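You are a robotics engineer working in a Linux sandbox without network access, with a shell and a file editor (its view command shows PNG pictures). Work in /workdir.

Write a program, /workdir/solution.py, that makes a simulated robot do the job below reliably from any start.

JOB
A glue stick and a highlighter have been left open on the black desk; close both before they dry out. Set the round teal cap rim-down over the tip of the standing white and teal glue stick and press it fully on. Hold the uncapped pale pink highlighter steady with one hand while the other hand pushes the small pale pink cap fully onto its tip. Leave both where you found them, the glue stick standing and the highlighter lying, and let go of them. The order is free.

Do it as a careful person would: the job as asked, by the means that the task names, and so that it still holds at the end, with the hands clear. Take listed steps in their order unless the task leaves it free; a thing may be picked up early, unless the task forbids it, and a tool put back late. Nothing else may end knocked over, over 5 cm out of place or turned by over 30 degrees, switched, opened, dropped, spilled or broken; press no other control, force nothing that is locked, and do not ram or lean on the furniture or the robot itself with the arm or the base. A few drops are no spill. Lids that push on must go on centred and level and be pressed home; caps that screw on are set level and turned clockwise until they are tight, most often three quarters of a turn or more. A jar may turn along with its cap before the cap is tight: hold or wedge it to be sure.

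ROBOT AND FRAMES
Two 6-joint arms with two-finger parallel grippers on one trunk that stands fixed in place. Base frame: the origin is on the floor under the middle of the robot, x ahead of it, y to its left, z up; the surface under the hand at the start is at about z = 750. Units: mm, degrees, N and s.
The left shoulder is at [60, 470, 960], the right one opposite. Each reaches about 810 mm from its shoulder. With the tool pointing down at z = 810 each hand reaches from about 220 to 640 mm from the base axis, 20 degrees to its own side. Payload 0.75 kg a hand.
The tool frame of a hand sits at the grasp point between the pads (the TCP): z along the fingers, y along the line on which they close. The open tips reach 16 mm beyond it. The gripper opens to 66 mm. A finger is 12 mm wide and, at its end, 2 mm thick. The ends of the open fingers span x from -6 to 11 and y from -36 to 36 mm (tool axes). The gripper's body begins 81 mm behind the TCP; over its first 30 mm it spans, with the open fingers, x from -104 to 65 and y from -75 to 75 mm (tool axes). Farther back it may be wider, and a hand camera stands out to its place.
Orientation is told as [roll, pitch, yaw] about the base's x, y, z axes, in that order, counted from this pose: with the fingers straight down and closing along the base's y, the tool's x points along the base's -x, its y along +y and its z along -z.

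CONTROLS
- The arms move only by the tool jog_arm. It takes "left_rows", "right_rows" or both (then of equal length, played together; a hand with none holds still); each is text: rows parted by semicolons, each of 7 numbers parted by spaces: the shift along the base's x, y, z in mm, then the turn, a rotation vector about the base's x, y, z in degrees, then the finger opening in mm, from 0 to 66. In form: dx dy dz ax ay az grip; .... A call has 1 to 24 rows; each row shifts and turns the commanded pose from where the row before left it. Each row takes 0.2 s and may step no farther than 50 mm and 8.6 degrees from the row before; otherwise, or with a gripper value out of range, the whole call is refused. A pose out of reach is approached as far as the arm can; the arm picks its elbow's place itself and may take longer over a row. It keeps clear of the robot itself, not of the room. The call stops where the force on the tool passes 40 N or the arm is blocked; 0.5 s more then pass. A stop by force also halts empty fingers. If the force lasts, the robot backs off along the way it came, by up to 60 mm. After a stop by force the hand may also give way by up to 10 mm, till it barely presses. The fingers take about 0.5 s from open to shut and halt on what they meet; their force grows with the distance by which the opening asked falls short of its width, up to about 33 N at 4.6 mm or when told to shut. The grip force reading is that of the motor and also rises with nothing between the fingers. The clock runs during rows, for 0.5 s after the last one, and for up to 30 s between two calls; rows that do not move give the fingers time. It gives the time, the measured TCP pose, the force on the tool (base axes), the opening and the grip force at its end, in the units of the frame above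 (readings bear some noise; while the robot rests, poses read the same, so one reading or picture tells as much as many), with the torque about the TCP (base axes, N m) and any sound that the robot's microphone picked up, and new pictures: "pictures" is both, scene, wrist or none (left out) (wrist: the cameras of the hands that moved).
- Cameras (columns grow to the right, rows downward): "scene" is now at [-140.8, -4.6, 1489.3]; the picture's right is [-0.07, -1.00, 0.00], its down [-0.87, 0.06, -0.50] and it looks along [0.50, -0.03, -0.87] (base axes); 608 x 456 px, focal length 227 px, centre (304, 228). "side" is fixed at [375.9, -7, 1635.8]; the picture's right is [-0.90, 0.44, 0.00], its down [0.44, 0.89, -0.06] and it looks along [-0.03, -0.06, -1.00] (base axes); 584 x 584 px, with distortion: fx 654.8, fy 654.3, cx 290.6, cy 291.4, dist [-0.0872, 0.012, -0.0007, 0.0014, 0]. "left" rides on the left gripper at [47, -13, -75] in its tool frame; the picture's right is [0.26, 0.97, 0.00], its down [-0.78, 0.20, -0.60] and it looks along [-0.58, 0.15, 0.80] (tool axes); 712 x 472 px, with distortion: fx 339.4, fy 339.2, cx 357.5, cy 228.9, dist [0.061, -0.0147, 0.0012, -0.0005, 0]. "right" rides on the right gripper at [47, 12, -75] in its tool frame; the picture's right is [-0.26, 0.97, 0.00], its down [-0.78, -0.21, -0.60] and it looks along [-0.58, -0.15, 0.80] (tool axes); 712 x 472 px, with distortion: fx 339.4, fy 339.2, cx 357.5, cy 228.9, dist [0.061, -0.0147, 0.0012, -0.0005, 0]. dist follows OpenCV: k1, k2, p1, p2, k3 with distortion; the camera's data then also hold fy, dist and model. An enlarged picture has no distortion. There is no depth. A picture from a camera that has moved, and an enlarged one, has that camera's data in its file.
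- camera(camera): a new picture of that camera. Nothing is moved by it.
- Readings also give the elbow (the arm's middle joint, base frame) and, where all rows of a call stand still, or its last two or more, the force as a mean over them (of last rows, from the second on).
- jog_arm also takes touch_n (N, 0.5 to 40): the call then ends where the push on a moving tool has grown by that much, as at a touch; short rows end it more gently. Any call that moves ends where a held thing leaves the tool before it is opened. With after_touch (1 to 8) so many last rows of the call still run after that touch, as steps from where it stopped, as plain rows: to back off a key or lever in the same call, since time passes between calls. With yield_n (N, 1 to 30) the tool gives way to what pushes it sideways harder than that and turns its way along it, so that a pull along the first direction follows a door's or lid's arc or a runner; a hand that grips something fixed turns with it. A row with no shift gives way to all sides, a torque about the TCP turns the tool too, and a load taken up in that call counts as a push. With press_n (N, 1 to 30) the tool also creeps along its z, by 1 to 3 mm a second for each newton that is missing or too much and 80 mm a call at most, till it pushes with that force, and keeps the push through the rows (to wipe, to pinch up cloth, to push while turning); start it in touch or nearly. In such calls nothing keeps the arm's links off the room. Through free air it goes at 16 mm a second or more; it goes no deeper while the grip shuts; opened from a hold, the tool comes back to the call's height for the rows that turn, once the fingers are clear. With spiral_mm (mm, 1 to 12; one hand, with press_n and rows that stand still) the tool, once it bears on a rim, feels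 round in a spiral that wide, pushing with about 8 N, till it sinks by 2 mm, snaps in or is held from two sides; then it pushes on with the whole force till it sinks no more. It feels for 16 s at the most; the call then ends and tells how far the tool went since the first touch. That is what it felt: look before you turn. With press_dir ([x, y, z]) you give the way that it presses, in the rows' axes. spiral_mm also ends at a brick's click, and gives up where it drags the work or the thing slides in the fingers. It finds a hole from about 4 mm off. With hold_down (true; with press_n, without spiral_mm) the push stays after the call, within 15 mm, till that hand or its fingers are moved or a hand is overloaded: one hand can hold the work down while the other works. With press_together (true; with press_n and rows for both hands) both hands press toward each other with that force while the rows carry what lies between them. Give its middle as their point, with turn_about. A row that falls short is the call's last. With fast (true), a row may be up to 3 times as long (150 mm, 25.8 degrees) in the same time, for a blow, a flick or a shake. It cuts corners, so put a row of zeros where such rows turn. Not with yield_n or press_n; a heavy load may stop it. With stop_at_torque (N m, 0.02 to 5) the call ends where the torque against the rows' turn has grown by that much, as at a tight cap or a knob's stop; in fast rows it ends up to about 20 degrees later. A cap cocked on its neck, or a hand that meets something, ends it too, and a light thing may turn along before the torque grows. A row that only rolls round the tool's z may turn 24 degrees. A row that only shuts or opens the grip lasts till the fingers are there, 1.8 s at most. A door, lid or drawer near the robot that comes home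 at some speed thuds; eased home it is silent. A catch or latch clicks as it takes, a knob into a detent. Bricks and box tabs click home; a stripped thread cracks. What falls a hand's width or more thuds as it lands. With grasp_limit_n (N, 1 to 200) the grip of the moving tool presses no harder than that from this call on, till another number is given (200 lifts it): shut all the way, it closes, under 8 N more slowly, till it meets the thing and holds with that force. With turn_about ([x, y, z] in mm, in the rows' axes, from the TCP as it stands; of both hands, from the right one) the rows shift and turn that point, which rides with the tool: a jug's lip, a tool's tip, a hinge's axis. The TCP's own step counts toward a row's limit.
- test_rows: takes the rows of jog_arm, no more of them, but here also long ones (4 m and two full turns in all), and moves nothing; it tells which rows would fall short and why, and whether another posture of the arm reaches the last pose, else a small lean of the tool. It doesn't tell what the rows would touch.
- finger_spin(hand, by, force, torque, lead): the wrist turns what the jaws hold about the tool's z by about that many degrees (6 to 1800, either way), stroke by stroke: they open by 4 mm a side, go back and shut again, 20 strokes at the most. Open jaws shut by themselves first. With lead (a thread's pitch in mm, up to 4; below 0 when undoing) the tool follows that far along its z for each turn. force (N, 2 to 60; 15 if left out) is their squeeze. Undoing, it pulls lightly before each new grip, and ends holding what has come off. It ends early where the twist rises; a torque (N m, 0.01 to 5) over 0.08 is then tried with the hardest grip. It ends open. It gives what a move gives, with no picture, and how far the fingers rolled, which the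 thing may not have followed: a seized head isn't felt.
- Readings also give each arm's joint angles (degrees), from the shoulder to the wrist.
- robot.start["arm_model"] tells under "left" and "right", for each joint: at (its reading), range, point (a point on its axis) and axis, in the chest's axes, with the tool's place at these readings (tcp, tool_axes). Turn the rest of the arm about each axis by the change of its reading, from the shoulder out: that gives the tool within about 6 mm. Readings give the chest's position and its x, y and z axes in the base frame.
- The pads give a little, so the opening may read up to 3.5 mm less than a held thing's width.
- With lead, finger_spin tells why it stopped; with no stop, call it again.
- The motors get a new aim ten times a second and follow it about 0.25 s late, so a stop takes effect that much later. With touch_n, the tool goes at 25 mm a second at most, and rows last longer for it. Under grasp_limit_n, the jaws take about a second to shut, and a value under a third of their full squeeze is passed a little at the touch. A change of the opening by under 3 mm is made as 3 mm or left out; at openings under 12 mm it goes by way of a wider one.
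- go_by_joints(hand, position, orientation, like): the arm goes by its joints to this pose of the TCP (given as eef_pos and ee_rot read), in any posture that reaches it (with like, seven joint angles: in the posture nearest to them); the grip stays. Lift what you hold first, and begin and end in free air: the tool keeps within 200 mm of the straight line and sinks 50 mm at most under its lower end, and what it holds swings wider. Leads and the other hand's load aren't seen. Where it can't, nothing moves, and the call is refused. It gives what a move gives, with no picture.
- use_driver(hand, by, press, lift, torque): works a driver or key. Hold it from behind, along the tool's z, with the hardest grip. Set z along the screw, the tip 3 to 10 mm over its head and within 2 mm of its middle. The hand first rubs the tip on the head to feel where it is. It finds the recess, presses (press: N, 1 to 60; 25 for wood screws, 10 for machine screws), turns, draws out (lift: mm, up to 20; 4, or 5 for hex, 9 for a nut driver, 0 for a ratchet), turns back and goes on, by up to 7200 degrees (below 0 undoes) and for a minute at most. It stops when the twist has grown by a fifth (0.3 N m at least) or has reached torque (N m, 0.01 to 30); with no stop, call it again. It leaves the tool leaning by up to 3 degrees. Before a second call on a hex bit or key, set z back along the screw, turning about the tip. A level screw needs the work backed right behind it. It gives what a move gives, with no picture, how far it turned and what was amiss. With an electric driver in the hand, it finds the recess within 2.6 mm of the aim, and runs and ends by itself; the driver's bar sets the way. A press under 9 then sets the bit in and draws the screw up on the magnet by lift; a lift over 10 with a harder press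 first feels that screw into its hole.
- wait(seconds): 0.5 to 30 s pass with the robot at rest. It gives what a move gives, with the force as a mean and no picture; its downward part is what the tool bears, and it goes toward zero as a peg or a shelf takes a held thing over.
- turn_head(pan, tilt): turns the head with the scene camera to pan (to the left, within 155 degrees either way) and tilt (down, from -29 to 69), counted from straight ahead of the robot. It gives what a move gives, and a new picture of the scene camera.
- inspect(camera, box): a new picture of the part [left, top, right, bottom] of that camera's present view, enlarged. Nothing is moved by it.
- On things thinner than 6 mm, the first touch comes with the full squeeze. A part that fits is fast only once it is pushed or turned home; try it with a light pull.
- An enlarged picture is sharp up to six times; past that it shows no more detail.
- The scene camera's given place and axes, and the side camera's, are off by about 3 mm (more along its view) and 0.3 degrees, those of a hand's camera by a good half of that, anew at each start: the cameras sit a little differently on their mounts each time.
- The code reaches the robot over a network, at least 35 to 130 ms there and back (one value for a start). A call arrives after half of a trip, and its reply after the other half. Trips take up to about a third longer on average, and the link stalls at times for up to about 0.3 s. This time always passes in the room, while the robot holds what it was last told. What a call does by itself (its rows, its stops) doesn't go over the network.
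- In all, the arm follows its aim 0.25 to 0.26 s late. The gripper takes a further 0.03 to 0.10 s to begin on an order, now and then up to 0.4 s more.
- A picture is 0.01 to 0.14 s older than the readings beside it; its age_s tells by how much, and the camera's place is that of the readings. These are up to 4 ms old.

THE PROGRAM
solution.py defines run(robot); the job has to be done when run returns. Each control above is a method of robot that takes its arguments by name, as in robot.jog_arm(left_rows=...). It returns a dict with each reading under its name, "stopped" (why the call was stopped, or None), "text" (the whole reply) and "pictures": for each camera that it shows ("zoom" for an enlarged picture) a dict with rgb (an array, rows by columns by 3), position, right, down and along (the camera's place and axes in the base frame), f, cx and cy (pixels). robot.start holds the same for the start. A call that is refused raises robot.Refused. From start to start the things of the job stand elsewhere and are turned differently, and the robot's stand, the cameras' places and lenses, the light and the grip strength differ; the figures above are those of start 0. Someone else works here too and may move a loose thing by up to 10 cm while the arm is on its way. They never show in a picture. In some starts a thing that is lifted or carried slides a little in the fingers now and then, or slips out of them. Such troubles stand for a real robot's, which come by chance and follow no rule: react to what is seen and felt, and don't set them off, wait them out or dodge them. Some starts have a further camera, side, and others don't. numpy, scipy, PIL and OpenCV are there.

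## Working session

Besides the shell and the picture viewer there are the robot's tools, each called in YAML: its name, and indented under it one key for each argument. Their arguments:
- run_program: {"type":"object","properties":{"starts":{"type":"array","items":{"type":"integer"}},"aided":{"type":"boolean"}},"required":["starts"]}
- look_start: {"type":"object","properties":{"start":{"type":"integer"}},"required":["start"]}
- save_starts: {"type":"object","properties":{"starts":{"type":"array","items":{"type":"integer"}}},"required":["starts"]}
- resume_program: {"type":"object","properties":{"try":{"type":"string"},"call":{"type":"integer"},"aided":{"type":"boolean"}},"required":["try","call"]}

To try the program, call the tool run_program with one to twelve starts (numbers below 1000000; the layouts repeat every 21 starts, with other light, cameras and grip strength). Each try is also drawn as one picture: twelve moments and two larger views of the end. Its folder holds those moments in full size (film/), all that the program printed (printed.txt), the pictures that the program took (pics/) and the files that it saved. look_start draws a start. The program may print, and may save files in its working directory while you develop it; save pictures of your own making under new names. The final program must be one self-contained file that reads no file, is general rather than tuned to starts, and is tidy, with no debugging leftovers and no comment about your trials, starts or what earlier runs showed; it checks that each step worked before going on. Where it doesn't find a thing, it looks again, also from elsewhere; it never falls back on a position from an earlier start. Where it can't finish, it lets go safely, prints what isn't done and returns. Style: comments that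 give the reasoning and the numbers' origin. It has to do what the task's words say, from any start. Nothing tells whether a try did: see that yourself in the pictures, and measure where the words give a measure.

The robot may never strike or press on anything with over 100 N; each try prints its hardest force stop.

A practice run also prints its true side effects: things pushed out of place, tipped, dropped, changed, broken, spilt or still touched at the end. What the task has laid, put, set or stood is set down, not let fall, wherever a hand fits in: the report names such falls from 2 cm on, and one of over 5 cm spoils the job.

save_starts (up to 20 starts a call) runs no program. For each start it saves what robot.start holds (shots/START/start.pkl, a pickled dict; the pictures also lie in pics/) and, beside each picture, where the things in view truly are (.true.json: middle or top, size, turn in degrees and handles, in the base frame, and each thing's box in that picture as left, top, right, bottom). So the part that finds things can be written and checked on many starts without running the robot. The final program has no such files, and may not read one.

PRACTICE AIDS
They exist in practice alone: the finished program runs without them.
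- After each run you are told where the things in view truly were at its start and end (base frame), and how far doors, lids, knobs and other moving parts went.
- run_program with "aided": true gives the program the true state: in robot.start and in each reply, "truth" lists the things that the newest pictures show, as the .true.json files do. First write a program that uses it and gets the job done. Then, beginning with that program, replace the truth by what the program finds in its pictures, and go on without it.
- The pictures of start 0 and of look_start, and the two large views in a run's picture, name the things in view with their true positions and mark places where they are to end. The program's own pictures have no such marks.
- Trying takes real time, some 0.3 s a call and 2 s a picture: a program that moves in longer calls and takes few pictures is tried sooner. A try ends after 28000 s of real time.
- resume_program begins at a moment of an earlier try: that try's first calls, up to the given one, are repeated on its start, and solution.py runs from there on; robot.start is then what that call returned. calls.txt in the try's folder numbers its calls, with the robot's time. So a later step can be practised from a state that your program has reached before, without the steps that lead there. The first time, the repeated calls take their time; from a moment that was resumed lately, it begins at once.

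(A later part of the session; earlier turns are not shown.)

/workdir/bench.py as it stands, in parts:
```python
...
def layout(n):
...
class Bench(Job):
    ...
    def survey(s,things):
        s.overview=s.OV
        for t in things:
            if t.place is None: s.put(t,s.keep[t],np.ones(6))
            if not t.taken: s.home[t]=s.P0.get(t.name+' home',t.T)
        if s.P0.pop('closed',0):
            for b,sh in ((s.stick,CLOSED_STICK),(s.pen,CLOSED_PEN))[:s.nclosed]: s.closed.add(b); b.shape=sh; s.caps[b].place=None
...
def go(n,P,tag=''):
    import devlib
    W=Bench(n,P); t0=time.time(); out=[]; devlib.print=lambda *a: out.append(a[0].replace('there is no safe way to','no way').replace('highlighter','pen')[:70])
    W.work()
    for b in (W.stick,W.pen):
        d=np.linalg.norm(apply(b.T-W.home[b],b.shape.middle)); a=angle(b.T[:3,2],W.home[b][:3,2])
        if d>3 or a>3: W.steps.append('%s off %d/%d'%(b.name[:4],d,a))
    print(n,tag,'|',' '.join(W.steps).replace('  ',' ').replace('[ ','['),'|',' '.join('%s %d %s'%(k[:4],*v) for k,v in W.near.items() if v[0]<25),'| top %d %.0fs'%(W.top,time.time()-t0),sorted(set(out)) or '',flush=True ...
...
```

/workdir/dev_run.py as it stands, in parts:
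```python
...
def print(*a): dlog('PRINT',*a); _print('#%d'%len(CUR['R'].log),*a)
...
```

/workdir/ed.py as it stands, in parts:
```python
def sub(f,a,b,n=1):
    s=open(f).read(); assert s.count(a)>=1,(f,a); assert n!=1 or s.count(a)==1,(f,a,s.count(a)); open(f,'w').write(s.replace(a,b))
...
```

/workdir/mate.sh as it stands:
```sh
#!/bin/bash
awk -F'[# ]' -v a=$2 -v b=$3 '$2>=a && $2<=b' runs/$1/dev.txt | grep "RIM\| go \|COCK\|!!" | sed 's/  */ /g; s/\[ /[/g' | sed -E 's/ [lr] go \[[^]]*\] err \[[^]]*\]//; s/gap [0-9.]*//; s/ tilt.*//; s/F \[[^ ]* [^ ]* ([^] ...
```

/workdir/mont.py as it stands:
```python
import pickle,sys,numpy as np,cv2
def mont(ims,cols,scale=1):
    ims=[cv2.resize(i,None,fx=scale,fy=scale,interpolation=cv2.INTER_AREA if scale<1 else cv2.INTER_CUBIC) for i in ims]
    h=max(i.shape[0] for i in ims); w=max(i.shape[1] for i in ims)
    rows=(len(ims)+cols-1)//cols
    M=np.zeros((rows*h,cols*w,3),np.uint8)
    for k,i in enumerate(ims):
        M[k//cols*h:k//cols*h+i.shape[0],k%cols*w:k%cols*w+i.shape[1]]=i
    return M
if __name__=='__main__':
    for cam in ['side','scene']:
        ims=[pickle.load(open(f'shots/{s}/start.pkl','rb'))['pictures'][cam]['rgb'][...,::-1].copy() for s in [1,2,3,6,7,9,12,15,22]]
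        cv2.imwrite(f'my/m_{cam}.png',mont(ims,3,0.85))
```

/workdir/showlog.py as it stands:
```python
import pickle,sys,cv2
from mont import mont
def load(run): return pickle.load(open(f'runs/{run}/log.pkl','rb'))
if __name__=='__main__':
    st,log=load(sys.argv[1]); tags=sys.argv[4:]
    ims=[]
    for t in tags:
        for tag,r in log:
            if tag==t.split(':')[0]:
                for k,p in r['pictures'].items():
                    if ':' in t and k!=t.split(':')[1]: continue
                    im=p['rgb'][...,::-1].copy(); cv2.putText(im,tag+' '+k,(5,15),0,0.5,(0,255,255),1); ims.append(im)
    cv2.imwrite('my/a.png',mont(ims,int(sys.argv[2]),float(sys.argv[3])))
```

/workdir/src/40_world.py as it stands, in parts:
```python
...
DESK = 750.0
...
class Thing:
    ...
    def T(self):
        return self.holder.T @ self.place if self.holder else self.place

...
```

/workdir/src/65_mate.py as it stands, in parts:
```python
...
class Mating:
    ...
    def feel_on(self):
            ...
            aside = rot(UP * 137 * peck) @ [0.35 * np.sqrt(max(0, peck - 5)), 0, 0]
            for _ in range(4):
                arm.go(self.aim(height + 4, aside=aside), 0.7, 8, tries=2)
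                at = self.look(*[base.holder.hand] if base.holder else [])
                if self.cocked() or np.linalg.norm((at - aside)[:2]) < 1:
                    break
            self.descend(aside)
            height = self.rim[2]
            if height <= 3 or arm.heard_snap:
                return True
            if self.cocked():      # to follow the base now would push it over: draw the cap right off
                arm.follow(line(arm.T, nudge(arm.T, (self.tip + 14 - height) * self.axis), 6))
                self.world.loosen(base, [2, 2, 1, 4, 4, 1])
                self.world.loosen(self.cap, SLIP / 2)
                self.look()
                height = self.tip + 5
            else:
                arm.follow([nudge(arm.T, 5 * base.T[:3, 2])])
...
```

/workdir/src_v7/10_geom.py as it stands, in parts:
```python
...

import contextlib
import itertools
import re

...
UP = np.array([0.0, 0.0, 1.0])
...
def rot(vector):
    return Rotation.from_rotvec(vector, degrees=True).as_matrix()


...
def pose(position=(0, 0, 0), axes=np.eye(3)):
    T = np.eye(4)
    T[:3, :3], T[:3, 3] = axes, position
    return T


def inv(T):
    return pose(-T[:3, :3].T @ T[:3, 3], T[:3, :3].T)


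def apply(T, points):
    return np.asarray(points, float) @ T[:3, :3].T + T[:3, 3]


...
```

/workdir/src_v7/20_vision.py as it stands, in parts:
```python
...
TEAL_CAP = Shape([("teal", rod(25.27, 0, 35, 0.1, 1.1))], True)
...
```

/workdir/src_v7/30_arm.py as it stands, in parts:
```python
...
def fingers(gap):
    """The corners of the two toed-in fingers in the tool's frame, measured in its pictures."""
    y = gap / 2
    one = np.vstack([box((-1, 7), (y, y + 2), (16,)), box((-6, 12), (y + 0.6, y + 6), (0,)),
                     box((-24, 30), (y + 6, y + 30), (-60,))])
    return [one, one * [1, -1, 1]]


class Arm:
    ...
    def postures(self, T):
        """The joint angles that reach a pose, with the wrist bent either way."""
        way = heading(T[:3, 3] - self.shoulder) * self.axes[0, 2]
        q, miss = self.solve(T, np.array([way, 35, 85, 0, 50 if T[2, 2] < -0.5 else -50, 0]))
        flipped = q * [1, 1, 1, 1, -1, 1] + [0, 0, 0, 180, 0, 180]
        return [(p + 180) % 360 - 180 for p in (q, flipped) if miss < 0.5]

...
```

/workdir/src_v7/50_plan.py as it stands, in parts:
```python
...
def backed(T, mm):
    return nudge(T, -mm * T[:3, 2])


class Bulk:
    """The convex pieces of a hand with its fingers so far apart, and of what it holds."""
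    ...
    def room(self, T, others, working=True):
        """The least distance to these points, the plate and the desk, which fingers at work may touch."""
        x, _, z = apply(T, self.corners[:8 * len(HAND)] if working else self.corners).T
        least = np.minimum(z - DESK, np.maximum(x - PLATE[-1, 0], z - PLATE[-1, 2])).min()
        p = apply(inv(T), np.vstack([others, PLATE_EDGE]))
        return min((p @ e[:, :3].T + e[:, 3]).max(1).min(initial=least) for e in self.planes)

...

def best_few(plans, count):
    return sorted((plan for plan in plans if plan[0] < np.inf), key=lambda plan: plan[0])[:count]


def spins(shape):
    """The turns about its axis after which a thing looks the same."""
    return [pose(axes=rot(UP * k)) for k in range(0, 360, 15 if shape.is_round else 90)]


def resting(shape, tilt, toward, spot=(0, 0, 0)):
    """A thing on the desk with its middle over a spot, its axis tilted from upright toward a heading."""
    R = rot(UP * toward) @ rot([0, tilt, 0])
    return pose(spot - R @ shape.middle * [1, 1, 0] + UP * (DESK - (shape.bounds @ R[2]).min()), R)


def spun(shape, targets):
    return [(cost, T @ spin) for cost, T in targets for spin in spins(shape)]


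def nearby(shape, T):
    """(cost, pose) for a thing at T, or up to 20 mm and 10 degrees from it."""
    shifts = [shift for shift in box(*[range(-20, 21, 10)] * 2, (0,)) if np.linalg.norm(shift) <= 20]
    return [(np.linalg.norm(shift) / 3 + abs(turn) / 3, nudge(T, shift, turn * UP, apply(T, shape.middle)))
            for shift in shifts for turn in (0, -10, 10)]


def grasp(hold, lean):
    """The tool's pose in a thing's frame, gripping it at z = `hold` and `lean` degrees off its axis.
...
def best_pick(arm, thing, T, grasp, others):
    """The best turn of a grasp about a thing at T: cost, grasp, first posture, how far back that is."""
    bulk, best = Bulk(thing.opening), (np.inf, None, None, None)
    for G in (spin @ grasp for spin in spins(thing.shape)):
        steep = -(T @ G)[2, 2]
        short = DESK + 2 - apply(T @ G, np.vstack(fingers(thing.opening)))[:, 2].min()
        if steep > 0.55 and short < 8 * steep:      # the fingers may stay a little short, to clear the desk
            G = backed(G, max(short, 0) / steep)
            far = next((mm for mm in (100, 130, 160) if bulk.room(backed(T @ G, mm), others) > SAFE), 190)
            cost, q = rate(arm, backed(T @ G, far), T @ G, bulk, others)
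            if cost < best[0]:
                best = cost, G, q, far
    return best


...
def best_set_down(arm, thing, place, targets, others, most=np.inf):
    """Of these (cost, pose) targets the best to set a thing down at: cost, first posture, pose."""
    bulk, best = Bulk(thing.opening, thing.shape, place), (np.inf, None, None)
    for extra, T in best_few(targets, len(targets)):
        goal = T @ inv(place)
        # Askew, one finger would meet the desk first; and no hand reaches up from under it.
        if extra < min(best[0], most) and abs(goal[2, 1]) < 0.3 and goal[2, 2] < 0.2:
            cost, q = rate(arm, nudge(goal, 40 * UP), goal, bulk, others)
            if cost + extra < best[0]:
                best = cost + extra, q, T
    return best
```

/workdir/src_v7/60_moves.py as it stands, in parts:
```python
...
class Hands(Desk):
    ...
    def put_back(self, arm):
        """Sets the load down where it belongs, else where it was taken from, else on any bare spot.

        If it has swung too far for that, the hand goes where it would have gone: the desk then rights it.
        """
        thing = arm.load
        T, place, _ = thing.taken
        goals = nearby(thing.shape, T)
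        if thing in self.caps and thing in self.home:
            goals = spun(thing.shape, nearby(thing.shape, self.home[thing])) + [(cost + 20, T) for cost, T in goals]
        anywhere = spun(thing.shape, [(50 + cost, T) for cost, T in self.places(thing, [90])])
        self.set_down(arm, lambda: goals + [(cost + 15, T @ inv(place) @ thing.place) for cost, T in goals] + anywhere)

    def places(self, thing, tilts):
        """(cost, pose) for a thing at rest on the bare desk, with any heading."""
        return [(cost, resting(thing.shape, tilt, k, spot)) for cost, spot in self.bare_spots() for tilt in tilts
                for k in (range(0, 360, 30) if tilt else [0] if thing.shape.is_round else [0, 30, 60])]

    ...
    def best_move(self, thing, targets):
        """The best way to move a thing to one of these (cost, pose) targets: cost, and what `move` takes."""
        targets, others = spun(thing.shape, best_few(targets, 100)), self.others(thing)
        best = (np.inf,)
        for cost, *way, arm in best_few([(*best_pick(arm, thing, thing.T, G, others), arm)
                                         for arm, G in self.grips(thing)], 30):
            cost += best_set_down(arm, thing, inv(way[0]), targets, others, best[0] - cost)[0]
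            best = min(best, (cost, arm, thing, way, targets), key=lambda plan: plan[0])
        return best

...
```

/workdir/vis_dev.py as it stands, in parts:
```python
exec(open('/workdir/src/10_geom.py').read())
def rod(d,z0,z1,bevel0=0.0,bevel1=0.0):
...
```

```bash
cd /workdir && grep -H "PRINT" runs/02[7-9]*/dev.txt runs/03[0-5]*/dev.txt | sed 's/runs\///; s/\/dev.txt//' | grep -v "no safe way" | cut -c1-140 | head -60; ls runs | tr '\n' ' ' | fold -w 200 | tail -12
```

```text
027_start21:#151 PRINT Beginning anew: the highlighter slipped out of the right hand.
027_start27:#162 PRINT Beginning anew: the highlighter slipped out of the right hand.
028_start28:#11 PRINT SHIFT teal cap [ 77. -44.   0.] 
028_start28:#19 PRINT Beginning anew: the teal cap has been moved.
028_start28:#28 PRINT SHIFT glue stick [ -7. -34.   0.] 
028_start28:#34 PRINT Beginning anew: the glue stick has been moved.
028_start28:#111 PRINT SHIFT pink cap [ 84. -27.   0.] 
028_start28:#119 PRINT Beginning anew: the pink cap has been moved.
028_start28:#127 PRINT SHIFT highlighter [ 96. -22.   0.] late
028_start28:#136 PRINT Beginning anew: the highlighter has been moved.
028_start29:#11 PRINT SHIFT teal cap [10. 97.  0.] 
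028_start29:#19 PRINT Beginning anew: the teal cap has been moved.
028_start29:#28 PRINT SHIFT glue stick [ 20. -66.   0.] 
028_start29:#35 PRINT Beginning anew: the glue stick has been moved.
028_start29:#178 PRINT SHIFT pink cap [-13. -69.   0.] 
028_start29:#186 PRINT Beginning anew: the pink cap has been moved.
028_start29:#194 PRINT SHIFT highlighter [ 44. -68.   0.] late
028_start29:#202 PRINT Beginning anew: the highlighter has been moved.
028_start30:#11 PRINT SHIFT teal cap [-38. -18.   0.] 
028_start30:#20 PRINT Beginning anew: the teal cap has been moved.
028_start30:#29 PRINT SHIFT glue stick [-62.  -2.   0.] late
028_start30:#35 PRINT Beginning anew: the glue stick has been moved.
028_start30:#128 PRINT SHIFT pink cap [  2. -73.   0.] 
028_start30:#141 PRINT Beginning anew: the pink cap is not where it was.
028_start30:#149 PRINT SHIFT highlighter [-22.  53.   0.] late
028_start30:#158 PRINT Beginning anew: the highlighter has been moved.
028_start31:#11 PRINT SHIFT teal cap [-41. -18.   0.] late
028_start31:#20 PRINT Beginning anew: the teal cap has been moved.
028_start31:#30 PRINT SHIFT glue stick [-44.  15.   0.] 
028_start31:#36 PRINT Beginning anew: the glue stick has been moved.
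028_start31:#111 PRINT Beginning anew: the teal cap does not snap home.
028_start31:#121 PRINT While letting go: the left hand is held up on its way.
028_start31:#138 PRINT While letting go: the left hand is held up on its way.
028_start31:#155 PRINT While letting go: the left hand is held up on its way.
028_start31:#165 PRINT While letting go: the left hand is held up on its way.
028_start31:#177 PRINT Not done: the glue stick is not closed.
028_start31:#177 PRINT Not done: the highlighter is not closed.
029_start35:#113 PRINT Beginning anew: the pink cap is not where it was.
029_start35:#135 PRINT Beginning anew: the pink cap is not where it was.
029_start35:#160 PRINT Beginning anew: the pink cap is not where it was.
029_start35:#182 PRINT Beginning anew: the pink cap is not where it was.
029_start35:#208 PRINT Beginning anew: the pink cap is not where it was.
029_start35:#230 PRINT Beginning anew: the pink cap is not where it was.
029_start35:#256 PRINT Beginning anew: the pink cap is not where it was.
029_start35:#284 PRINT Beginning anew: the pink cap is not where it was.
029_start35:#306 PRINT Beginning anew: the pink cap is not where it was.
029_start35:#330 PRINT Beginning anew: the pink cap is not where it was.
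029_start35:#353 PRINT Beginning anew: the pink cap is not where it was.
029_start35:#374 PRINT Beginning anew: the pink cap is not where it was.
029_start35:#385 PRINT Not done: the highlighter is not closed.
030_start36:#263 PRINT Beginning anew: the left arm was stopped: stopped in row 2 (left hand): the force on the tool passed its limit at 40 
030_start37:#86 PRINT Beginning anew: the glue stick is not where it was.
030_start37:#324 PRINT Beginning anew: the left arm was stopped: stopped in row 2 (left hand): the force on the tool passed its limit at 40 
030_start38:#208 PRINT Beginning anew: the glue stick is not where it was.
030_start38:#470 PRINT Beginning anew: the highlighter slipped out of the right hand.
030_start38:#637 PRINT Beginning anew: the left arm was stopped: stopped in row 2 (left hand): the force on the tool passed its limit at 40 
030_start39:#86 PRINT Beginning anew: the left arm was stopped: stopped in row 2 (left hand): the force on the tool passed its limit at 42 N
030_start39:#204 PRINT Beginning anew: the left arm was stopped: stopped in row 2 (left hand): the force on the tool passed its limit at 40 
031_start41:#49 PRINT Beginning anew: the glue stick is not where it was.
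032_start36:#113 PRINT Beginning anew: the glue stick is not where it was.
003_start0 004_start0 005_start0 006_start0 007_start2 008_start0 009_start0 010_start0 011_start0 012_start0 013_start0 014_start0 015_start0 016_start0 017_start0 018_start1 018_start2 019_start1 02
0_start1 020_start4 021_start3 021_start5 021_start6 021_start7 021_start8 021_start9 022_start10 022_start7 022_start8 022_start9 023_start11 023_start12 023_start13 023_start14 023_start15 023_start
7 024_start16 024_start17 024_start18 024_start19 025_start16 025_start17 025_start18 025_start19 025_start20 025_start21 025_start22 025_start25 026_start22 027_start21 027_start22 027_start23 027_st
art24 027_start26 027_start27 028_start28 028_start29 028_start30 028_start31 029_start31 029_start32 029_start33 029_start34 029_start35 030_start35 030_start36 030_start37 030_start38 030_start39 03
1_start40 031_start41 031_start42 031_start43 031_start44 031_start45 032_start36 032_start37 032_start39 033_start46 033_start47 033_start48 033_start49 033_start50 033_start51 033_start52 033_start5
3 033_start54 033_start55 033_start56 033_start57 034_start50 034_start58 034_start59 034_start60 034_start61 034_start62 035_start48 035_start49 035_start59 035_start61 
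```

```bash
cd /workdir && pkill -f bench.py; cat > t45.py <<'E'
from bench import *
import devlib
for n,xy,h in ((19,(526,19),90),(0,(514,-8),308),(4,(544,11),4)):
  P=layout(n); P['teal cap home']=P['teal cap']
  P['teal cap']=resting(TEAL_CAP,90,h,np.array([*xy,0.]))
  W=Bench(n,P); W.survey(W.things)
  cap,stick=W.teal_cap,W.stick; print('layout',n,'stick',stick.T[:3,3],'cap',xy,h)
  others=W.others(cap); bulk=Bulk(cap.opening)
  for arm in W.arms.values():
   for hold in (22,12):
    for lean in [s*l for s in (1,-1) for l in (30,35,40,45,60,75,90,105,120,135,140,145,150)]:
     for k in range(0,360,5):
      G=pose(axes=rot(UP*k))@grasp(hold,lean); T=cap.T
      steep = -(T @ G)[2, 2]
      short = DESK + 2 - apply(T @ G, np.vstack(fingers(cap.opening)))[:, 2].min()
      if steep > 0.45 and short < 8 * steep:
        G = backed(G, max(short, 0) / steep)
        ps=arm.postures(T@G)
        if ps and bulk.room(T@G,others)>3 and max(map(arm.leeway,ps))>-1: print('  ',arm.hand[0],hold,lean,k,'z',(T@G)[:3,2],'room %.0f'%bulk.room(T@G,others),np.round(ps[0]).astype(int).tolist(),round(max(map(arm.leeway,ps))),'short %.1f'%short)
E
OMP_NUM_THREADS=1 python3 t45.py
```

```text
layout 19 stick [445.  59. 750.] cap (526, 19) 90
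   l 22 -40 185 z [-0.06 -0.77 -0.64] room 6 [31, 63, 55, 60, 52, -92] 2 short 1.6
   l 22 -40 190 z [-0.11 -0.77 -0.63] room 7 [30, 66, 50, 58, 57, -86] 0 short 3.6
   l 22 -45 185 z [-0.06 -0.71 -0.7 ] room 5 [32, 64, 52, 52, 53, -84] 2 short 2.1
   l 22 -45 190 z [-0.12 -0.71 -0.7 ] room 13 [31, 66, 46, 51, 59, -78] -1 short 4.1
   r 22 120 350 z [ 0.15  0.5  -0.85] room 31 [42, 65, 42, 22, 47, -62] 0 short 5.0
   r 22 135 350 z [ 0.12  0.71 -0.7 ] room 16 [38, 62, 55, 52, 38, -91] 3 short 4.1
   r 22 135 355 z [ 0.06  0.71 -0.7 ] room 16 [38, 65, 49, 49, 44, -85] 0 short 2.1
   r 22 140 350 z [ 0.11  0.77 -0.63] room 7 [37, 62, 57, 63, 38, -102] 3 short 3.6
   r 22 140 355 z [ 0.06  0.77 -0.64] room 8 [37, 65, 52, 59, 43, -94] 0 short 1.6
   r 22 -120 170 z [ 0.15  0.5  -0.85] room 27 [42, 64, 44, 22, 46, 117] 1 short 5.0
   r 12 120 350 z [ 0.15  0.5  -0.85] room 34 [41, 63, 46, 23, 46, -64] 2 short 5.0
   r 12 135 350 z [ 0.12  0.71 -0.7 ] room 16 [37, 61, 58, 54, 37, -94] 5 short 4.1
   r 12 135 355 z [ 0.06  0.71 -0.7 ] room 16 [37, 64, 52, 51, 43, -87] 2 short 2.1
   r 12 140 350 z [ 0.11  0.77 -0.63] room 7 [36, 61, 60, 65, 38, -105] 4 short 3.6
   r 12 140 355 z [ 0.06  0.77 -0.64] room 8 [36, 64, 55, 61, 42, -97] 2 short 1.6
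   r 12 -120 170 z [ 0.15  0.5  -0.85] room 29 [41, 62, 48, 24, 45, 115] 3 short 5.0
layout 0 stick [494. -74. 750.] cap (514, -8) 308
   l 22 120 0 z [ 0.31 -0.39 -0.87] room 21 [46, 59, 54, 5, 37, -10] 6 short 0.9
   l 22 120 5 z [ 0.37 -0.35 -0.86] room 22 [47, 59, 55, -3, 36, -4] 7 short 3.0
   l 22 120 10 z [ 0.43 -0.3  -0.85] room 23 [49, 58, 56, -12, 35, 2] 7 short 5.0
   l 22 120 350 z [ 0.19 -0.49 -0.85] room 24 [42, 60, 53, 21, 41, -20] 6 short 5.0
   l 22 120 355 z [ 0.25 -0.44 -0.86] room 23 [44, 60, 54, 13, 38, -15] 6 short 3.0
   l 22 135 0 z [ 0.44 -0.56 -0.71] room 17 [45, 55, 71, 28, 11, -33] 11 short -0.0
   l 22 135 5 z [ 0.48 -0.52 -0.7 ] room 16 [46, 54, 73, 3, 8, -10] 12 short 2.1
   l 22 135 10 z [ 0.53 -0.48 -0.7 ] room 16 [48, 53, 74, -30, 8, 19] 12 short 4.1
   l 22 135 350 z [ 0.34 -0.63 -0.7 ] room 16 [42, 54, 72, 55, 17, -54] 11 short 4.1
   l 22 135 355 z [ 0.39 -0.6  -0.7 ] room 16 [44, 54, 72, 45, 14, -46] 11 short 2.1
   l 22 140 0 z [ 0.47 -0.6  -0.64] room 8 [45, 54, 75, 82, 6, -86] 11 short -0.5
   l 22 140 10 z [ 0.56 -0.53 -0.63] room 7 [48, 53, 78, 67, -3, -77] 13 short 3.6
   l 22 140 350 z [ 0.38 -0.67 -0.63] room 7 [42, 54, 76, 85, 14, -84] 12 short 3.6
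   l 22 140 355 z [ 0.43 -0.64 -0.64] room 8 [44, 54, 75, 84, 10, -85] 11 short 1.6
   l 22 -120 170 z [ 0.19 -0.49 -0.85] room 24 [42, 59, 56, 22, 39, 159] 5 short 5.0
   l 12 120 0 z [ 0.31 -0.39 -0.87] room 28 [45, 57, 59, 6, 34, -11] 8 short 0.9
   l 12 120 5 z [ 0.37 -0.35 -0.86] room 29 [47, 56, 60, -3, 33, -4] 9 short 3.0
   l 12 120 10 z [ 0.43 -0.3  -0.85] room 30 [49, 56, 61, -13, 33, 3] 10 short 5.0
   l 12 120 350 z [ 0.19 -0.49 -0.85] room 29 [42, 57, 58, 22, 38, -22] 8 short 5.0
   l 12 120 355 z [ 0.25 -0.44 -0.86] room 29 [44, 57, 58, 14, 36, -16] 8 short 3.0
   l 12 135 0 z [ 0.44 -0.56 -0.71] room 17 [45, 53, 75, 34, 9, -39] 13 short -0.0
   l 12 135 5 z [ 0.48 -0.52 -0.7 ] room 16 [46, 52, 76, 4, 6, -12] 13 short 2.1
   l 12 135 10 z [ 0.53 -0.48 -0.7 ] room 16 [48, 52, 77, -37, 7, 27] 14 short 4.1
   l 12 135 350 z [ 0.34 -0.63 -0.7 ] room 16 [42, 53, 75, 60, 16, -60] 13 short 4.1
   l 12 135 355 z [ 0.39 -0.6  -0.7 ] room 16 [43, 53, 75, 51, 12, -53] 13 short 2.1
   l 12 140 0 z [ 0.47 -0.6  -0.64] room 8 [45, 53, 79, 101, 6, -106] 13 short -0.5
   l 12 140 5 z [ 0.52 -0.57 -0.64] room 8 [46, 52, 80, -35, -2, 27] 13 short 1.6
   l 12 140 10 z [ 0.56 -0.53 -0.63] room 7 [47, 51, 81, 43, -4, -53] 14 short 3.6
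   l 12 140 350 z [ 0.38 -0.67 -0.63] room 7 [42, 52, 79, 92, 14, -91] 13 short 3.6
   l 12 140 355 z [ 0.43 -0.64 -0.64] room 8 [43, 52, 79, 94, 10, -96] 13 short 1.6
   l 12 -120 170 z [ 0.19 -0.49 -0.85] room 29 [42, 57, 60, 23, 37, 157] 6 short 5.0
   l 12 -120 175 z [ 0.25 -0.44 -0.86] room 29 [44, 56, 61, 15, 35, 163] 0 short 3.0
layout 4 stick [418.  16. 750.] cap (544, 11) 4
   l 12 105 345 z [ 0.28 -0.23 -0.93] room 20 [44, 65, 38, -2, 55, 51] 0 short 7.0
```

```bash
cd /workdir && cat > e1.py <<'E'
from ed import *
sub('src/65_mate.py','''            if height <= 3 or arm.heard_snap:
                return True''','''            if height <= 6 or arm.heard_snap:      # the snap begins to resist up to 5 mm over the seat
                return True''')
sub('src/60_moves.py','''            goals = spun(thing.shape, nearby(thing.shape, self.home[thing])) + [(cost + 20, T) for cost, T in goals]
''','''            goals = spun(thing.shape, nearby(thing.shape, self.home[thing])) + [(cost + 20, T) for cost, T in goals]
        elif thing is not self.pen:      # a cap may as well stand elsewhere
            goals += spun(thing.shape, [(5 + cost, T) for cost, T in self.places(thing, [0])])
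''')
sub('src/60_moves.py','''        targets, others = spun(thing.shape, best_few(targets, 100)), self.others(thing)
''','''        targets, others = spun(thing.shape, best_few(targets, len(targets))), self.others(thing)
''')
sub('src/50_plan.py','''def spins(shape):
    """The turns about its axis after which a thing looks the same."""
    return [pose(axes=rot(UP * k)) for k in range(0, 360, 15 if shape.is_round else 90)]
''','''@functools.cache
def spins(shape, step=15):
    """The turns about its axis after which a thing looks the same."""
    return [pose(axes=rot(UP * k)) for k in range(0, 360, step if shape.is_round else 90)]
''')
sub('src/50_plan.py','''    for G in (spin @ grasp for spin in spins(thing.shape)):
''','''    step = 15 if abs(T[2, 2]) > 0.5 else 10      # round a lying thing the desk leaves little to choose from
    for G in (spin @ grasp for spin in spins(thing.shape, step)):
''')
sub('src/50_plan.py','''    bulk, best = Bulk(thing.opening, thing.shape, place), (np.inf, None, None)
    for extra, T in best_few(targets, len(targets)):
        goal = T @ inv(place)
''','''    bulk, G, best = Bulk(thing.opening, thing.shape, place), inv(place), (np.inf, None, None)
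    for extra, T in best_few(targets, len(targets)):
        goal = T @ G
''')
sub('src/10_geom.py','''import contextlib
''','''import contextlib
import functools
''')
sub('src/50_plan.py','''def best_few(plans, count):''','''def best_few(plans, count=None):''')
sub('src/50_plan.py','''best_few(targets, len(targets))''','''best_few(targets)''')
sub('src/60_moves.py','''best_few(targets, len(targets))''','''best_few(targets)''')
E
python3 e1.py; python3 --version; cat > t44.py <<'E'
from bench import *
n=int(sys.argv[1])
if n==19:
    P=layout(n); P['teal cap home']=P['teal cap']
    P['teal cap']=resting(TEAL_CAP,90,90,np.array([526,19,0.]))
    go(n,P)
E
(OMP_NUM_THREADS=1 timeout 500 python3 t44.py 19 > b1.txt 2>&1 &); OMP_NUM_THREADS=1 timeout 500 python3 bench.py tl 0 8; cat b1.txt
```

```text
Python 3.13.15
0 [514  -8] h308 | l:teal@135 r:teal@60 on[494 -74] e114 l:pink@41 wait[644 91 820] r:high@98 on[435 -50] e80 | teal 21 let_go high 3 lower pink 15 let_go | top 195 97s 
8 [468  33] h304 | l:teal@105 l:teal@60 on[436 -18] e109 r:pink@30 l:pink@33 wait[610 125 820] r:high@98 on[400 -50] e73 | glue 9 pick teal 21 let_go high 14 pick pink 15 let_go | top 195 167s 
19  | r:teal@135 r:teal@50 on[445 59] e72 l:pink@41 wait[609 126 820] r:high@98 on[435 -50] e80 | pink 15 let_go high 16 pick teal 21 let_go | top 215 94s 
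```

```bash
cd /workdir && python3 - <<'E'
from ed import *
sub('src/50_plan.py','@functools.cache\n','')
sub('src/10_geom.py','import functools\n','')
E
awk 'length>120' src/*.py; W=200 ./benchall.sh - ; ./build.sh dev_run.py
```

```text
0  | l:teal@41 on[494 -74] e66 l:pink@41 r:high@98 on[435 -50] e80 | high 16 pick | top 195 10s 
1  | l:teal@25 on[454 -29] e64 l:pink@33 r:high@98 on[400 -50] e73 | glue 22 pick high 18 pick | top 195 10s 
2  | r:teal@41 on[569 -66] e82 l:pink@41 r:high@98 on[470 -50] e74 | high 16 pick | top 195 10s 
3  | r:teal@25 on[465 -105] e94 l:pink@41 r:high@98 on[400 -85] e75 | glue 19 pick high 17 pick | top 195 10s 
4  | l:teal@33 on[418 15] e95 r:pink@30 l:pink@33 r:high@98 on[470 -15] e71 | high 15 pick | top 199 34s 
5  | l:teal@25 on[469  8] e72 l:pink@25 r:high@98 on[400 -15] e71 | high 19 travel | top 195 10s 
6  | l:teal@25 on[324 -20] e91 r:pink@30 l:pink@25 r:high@98 on[470 55] e72 | glue 19 pick high 13 pick | top 259 35s 
7  | l:teal@25 on[395 -2] e84 l:pink@25 r:high@98 on[330 -15] e71 | glue 21 pick high 20 travel | top 235 10s 
8  | l:teal@33 on[436 -18] e83 r:pink@30 l:pink@33 r:high@98 on[400 -50] e73 | glue 19 lower high 14 pick | top 195 36s 
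9  | l:teal@41 on[530 -21] e72 l:pink@25 r:high@98 on[470 20] e67 | high 19 travel | top 235 10s 
10  | l:teal@25 on[392 38] e94 l:pink@33 r:high@98 on[470 20] e80 | glue 22 pick high 18 pick | top 215 10s 
11  | l:teal@33 on[462 -42] e71 l:pink@25 r:high@98 on[400 -15] e71 | high 17 travel | top 195 10s 
12  | l:teal@25 on[391 69] e101 l:pink@25 r:high@98 on[400 -15] e71 | high 18 travel | top 215 10s 
13  | l:teal@41 on[543 -8] e72 l:pink@41 r:high@98 on[470 -50] e74 | high 15 pick | top 215 11s 
14  | l:teal@33 on[388 -27] e90 r:pink@45 l:pink@41 r:high@98 on[400 -85] e75 | glue 20 lower high 15 pick | top 195 37s 
15  | r:teal@50 on[447 106] e76 l:pink@25 r:high@98 on[435 55] e83 | high 20 pick glue 7 pick | top 195 91s 
16  | l:teal@25 on[380 45] e98 l:pink@25 r:high@98 on[435 20] e75 | glue 11 pick high 16 travel | top 215 11s 
17  | l:teal@25 on[355 13] e94 r:pink@30 l:pink@41 r:high@98 on[365 -50] e87 | glue 18 pick high 16 pick | top 216 39s 
18  | l:teal@25 on[375 19] e92 l:pink@33 r:high@98 on[435 -15] e78 | glue 17 pick high 19 pick | top 195 10s 
19  | l:teal@50 on[445 60] e68 l:pink@41 r:high@98 on[435 -15] e88 | glue 16 pick high 16 pick | top 216 11s 
20  | r:teal@41 on[439 67] e78 l:pink@41 r:high@98 on[470 20] e90 | glue 13 pick high 18 pick | top 235 11s 
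1691 solution.py
```

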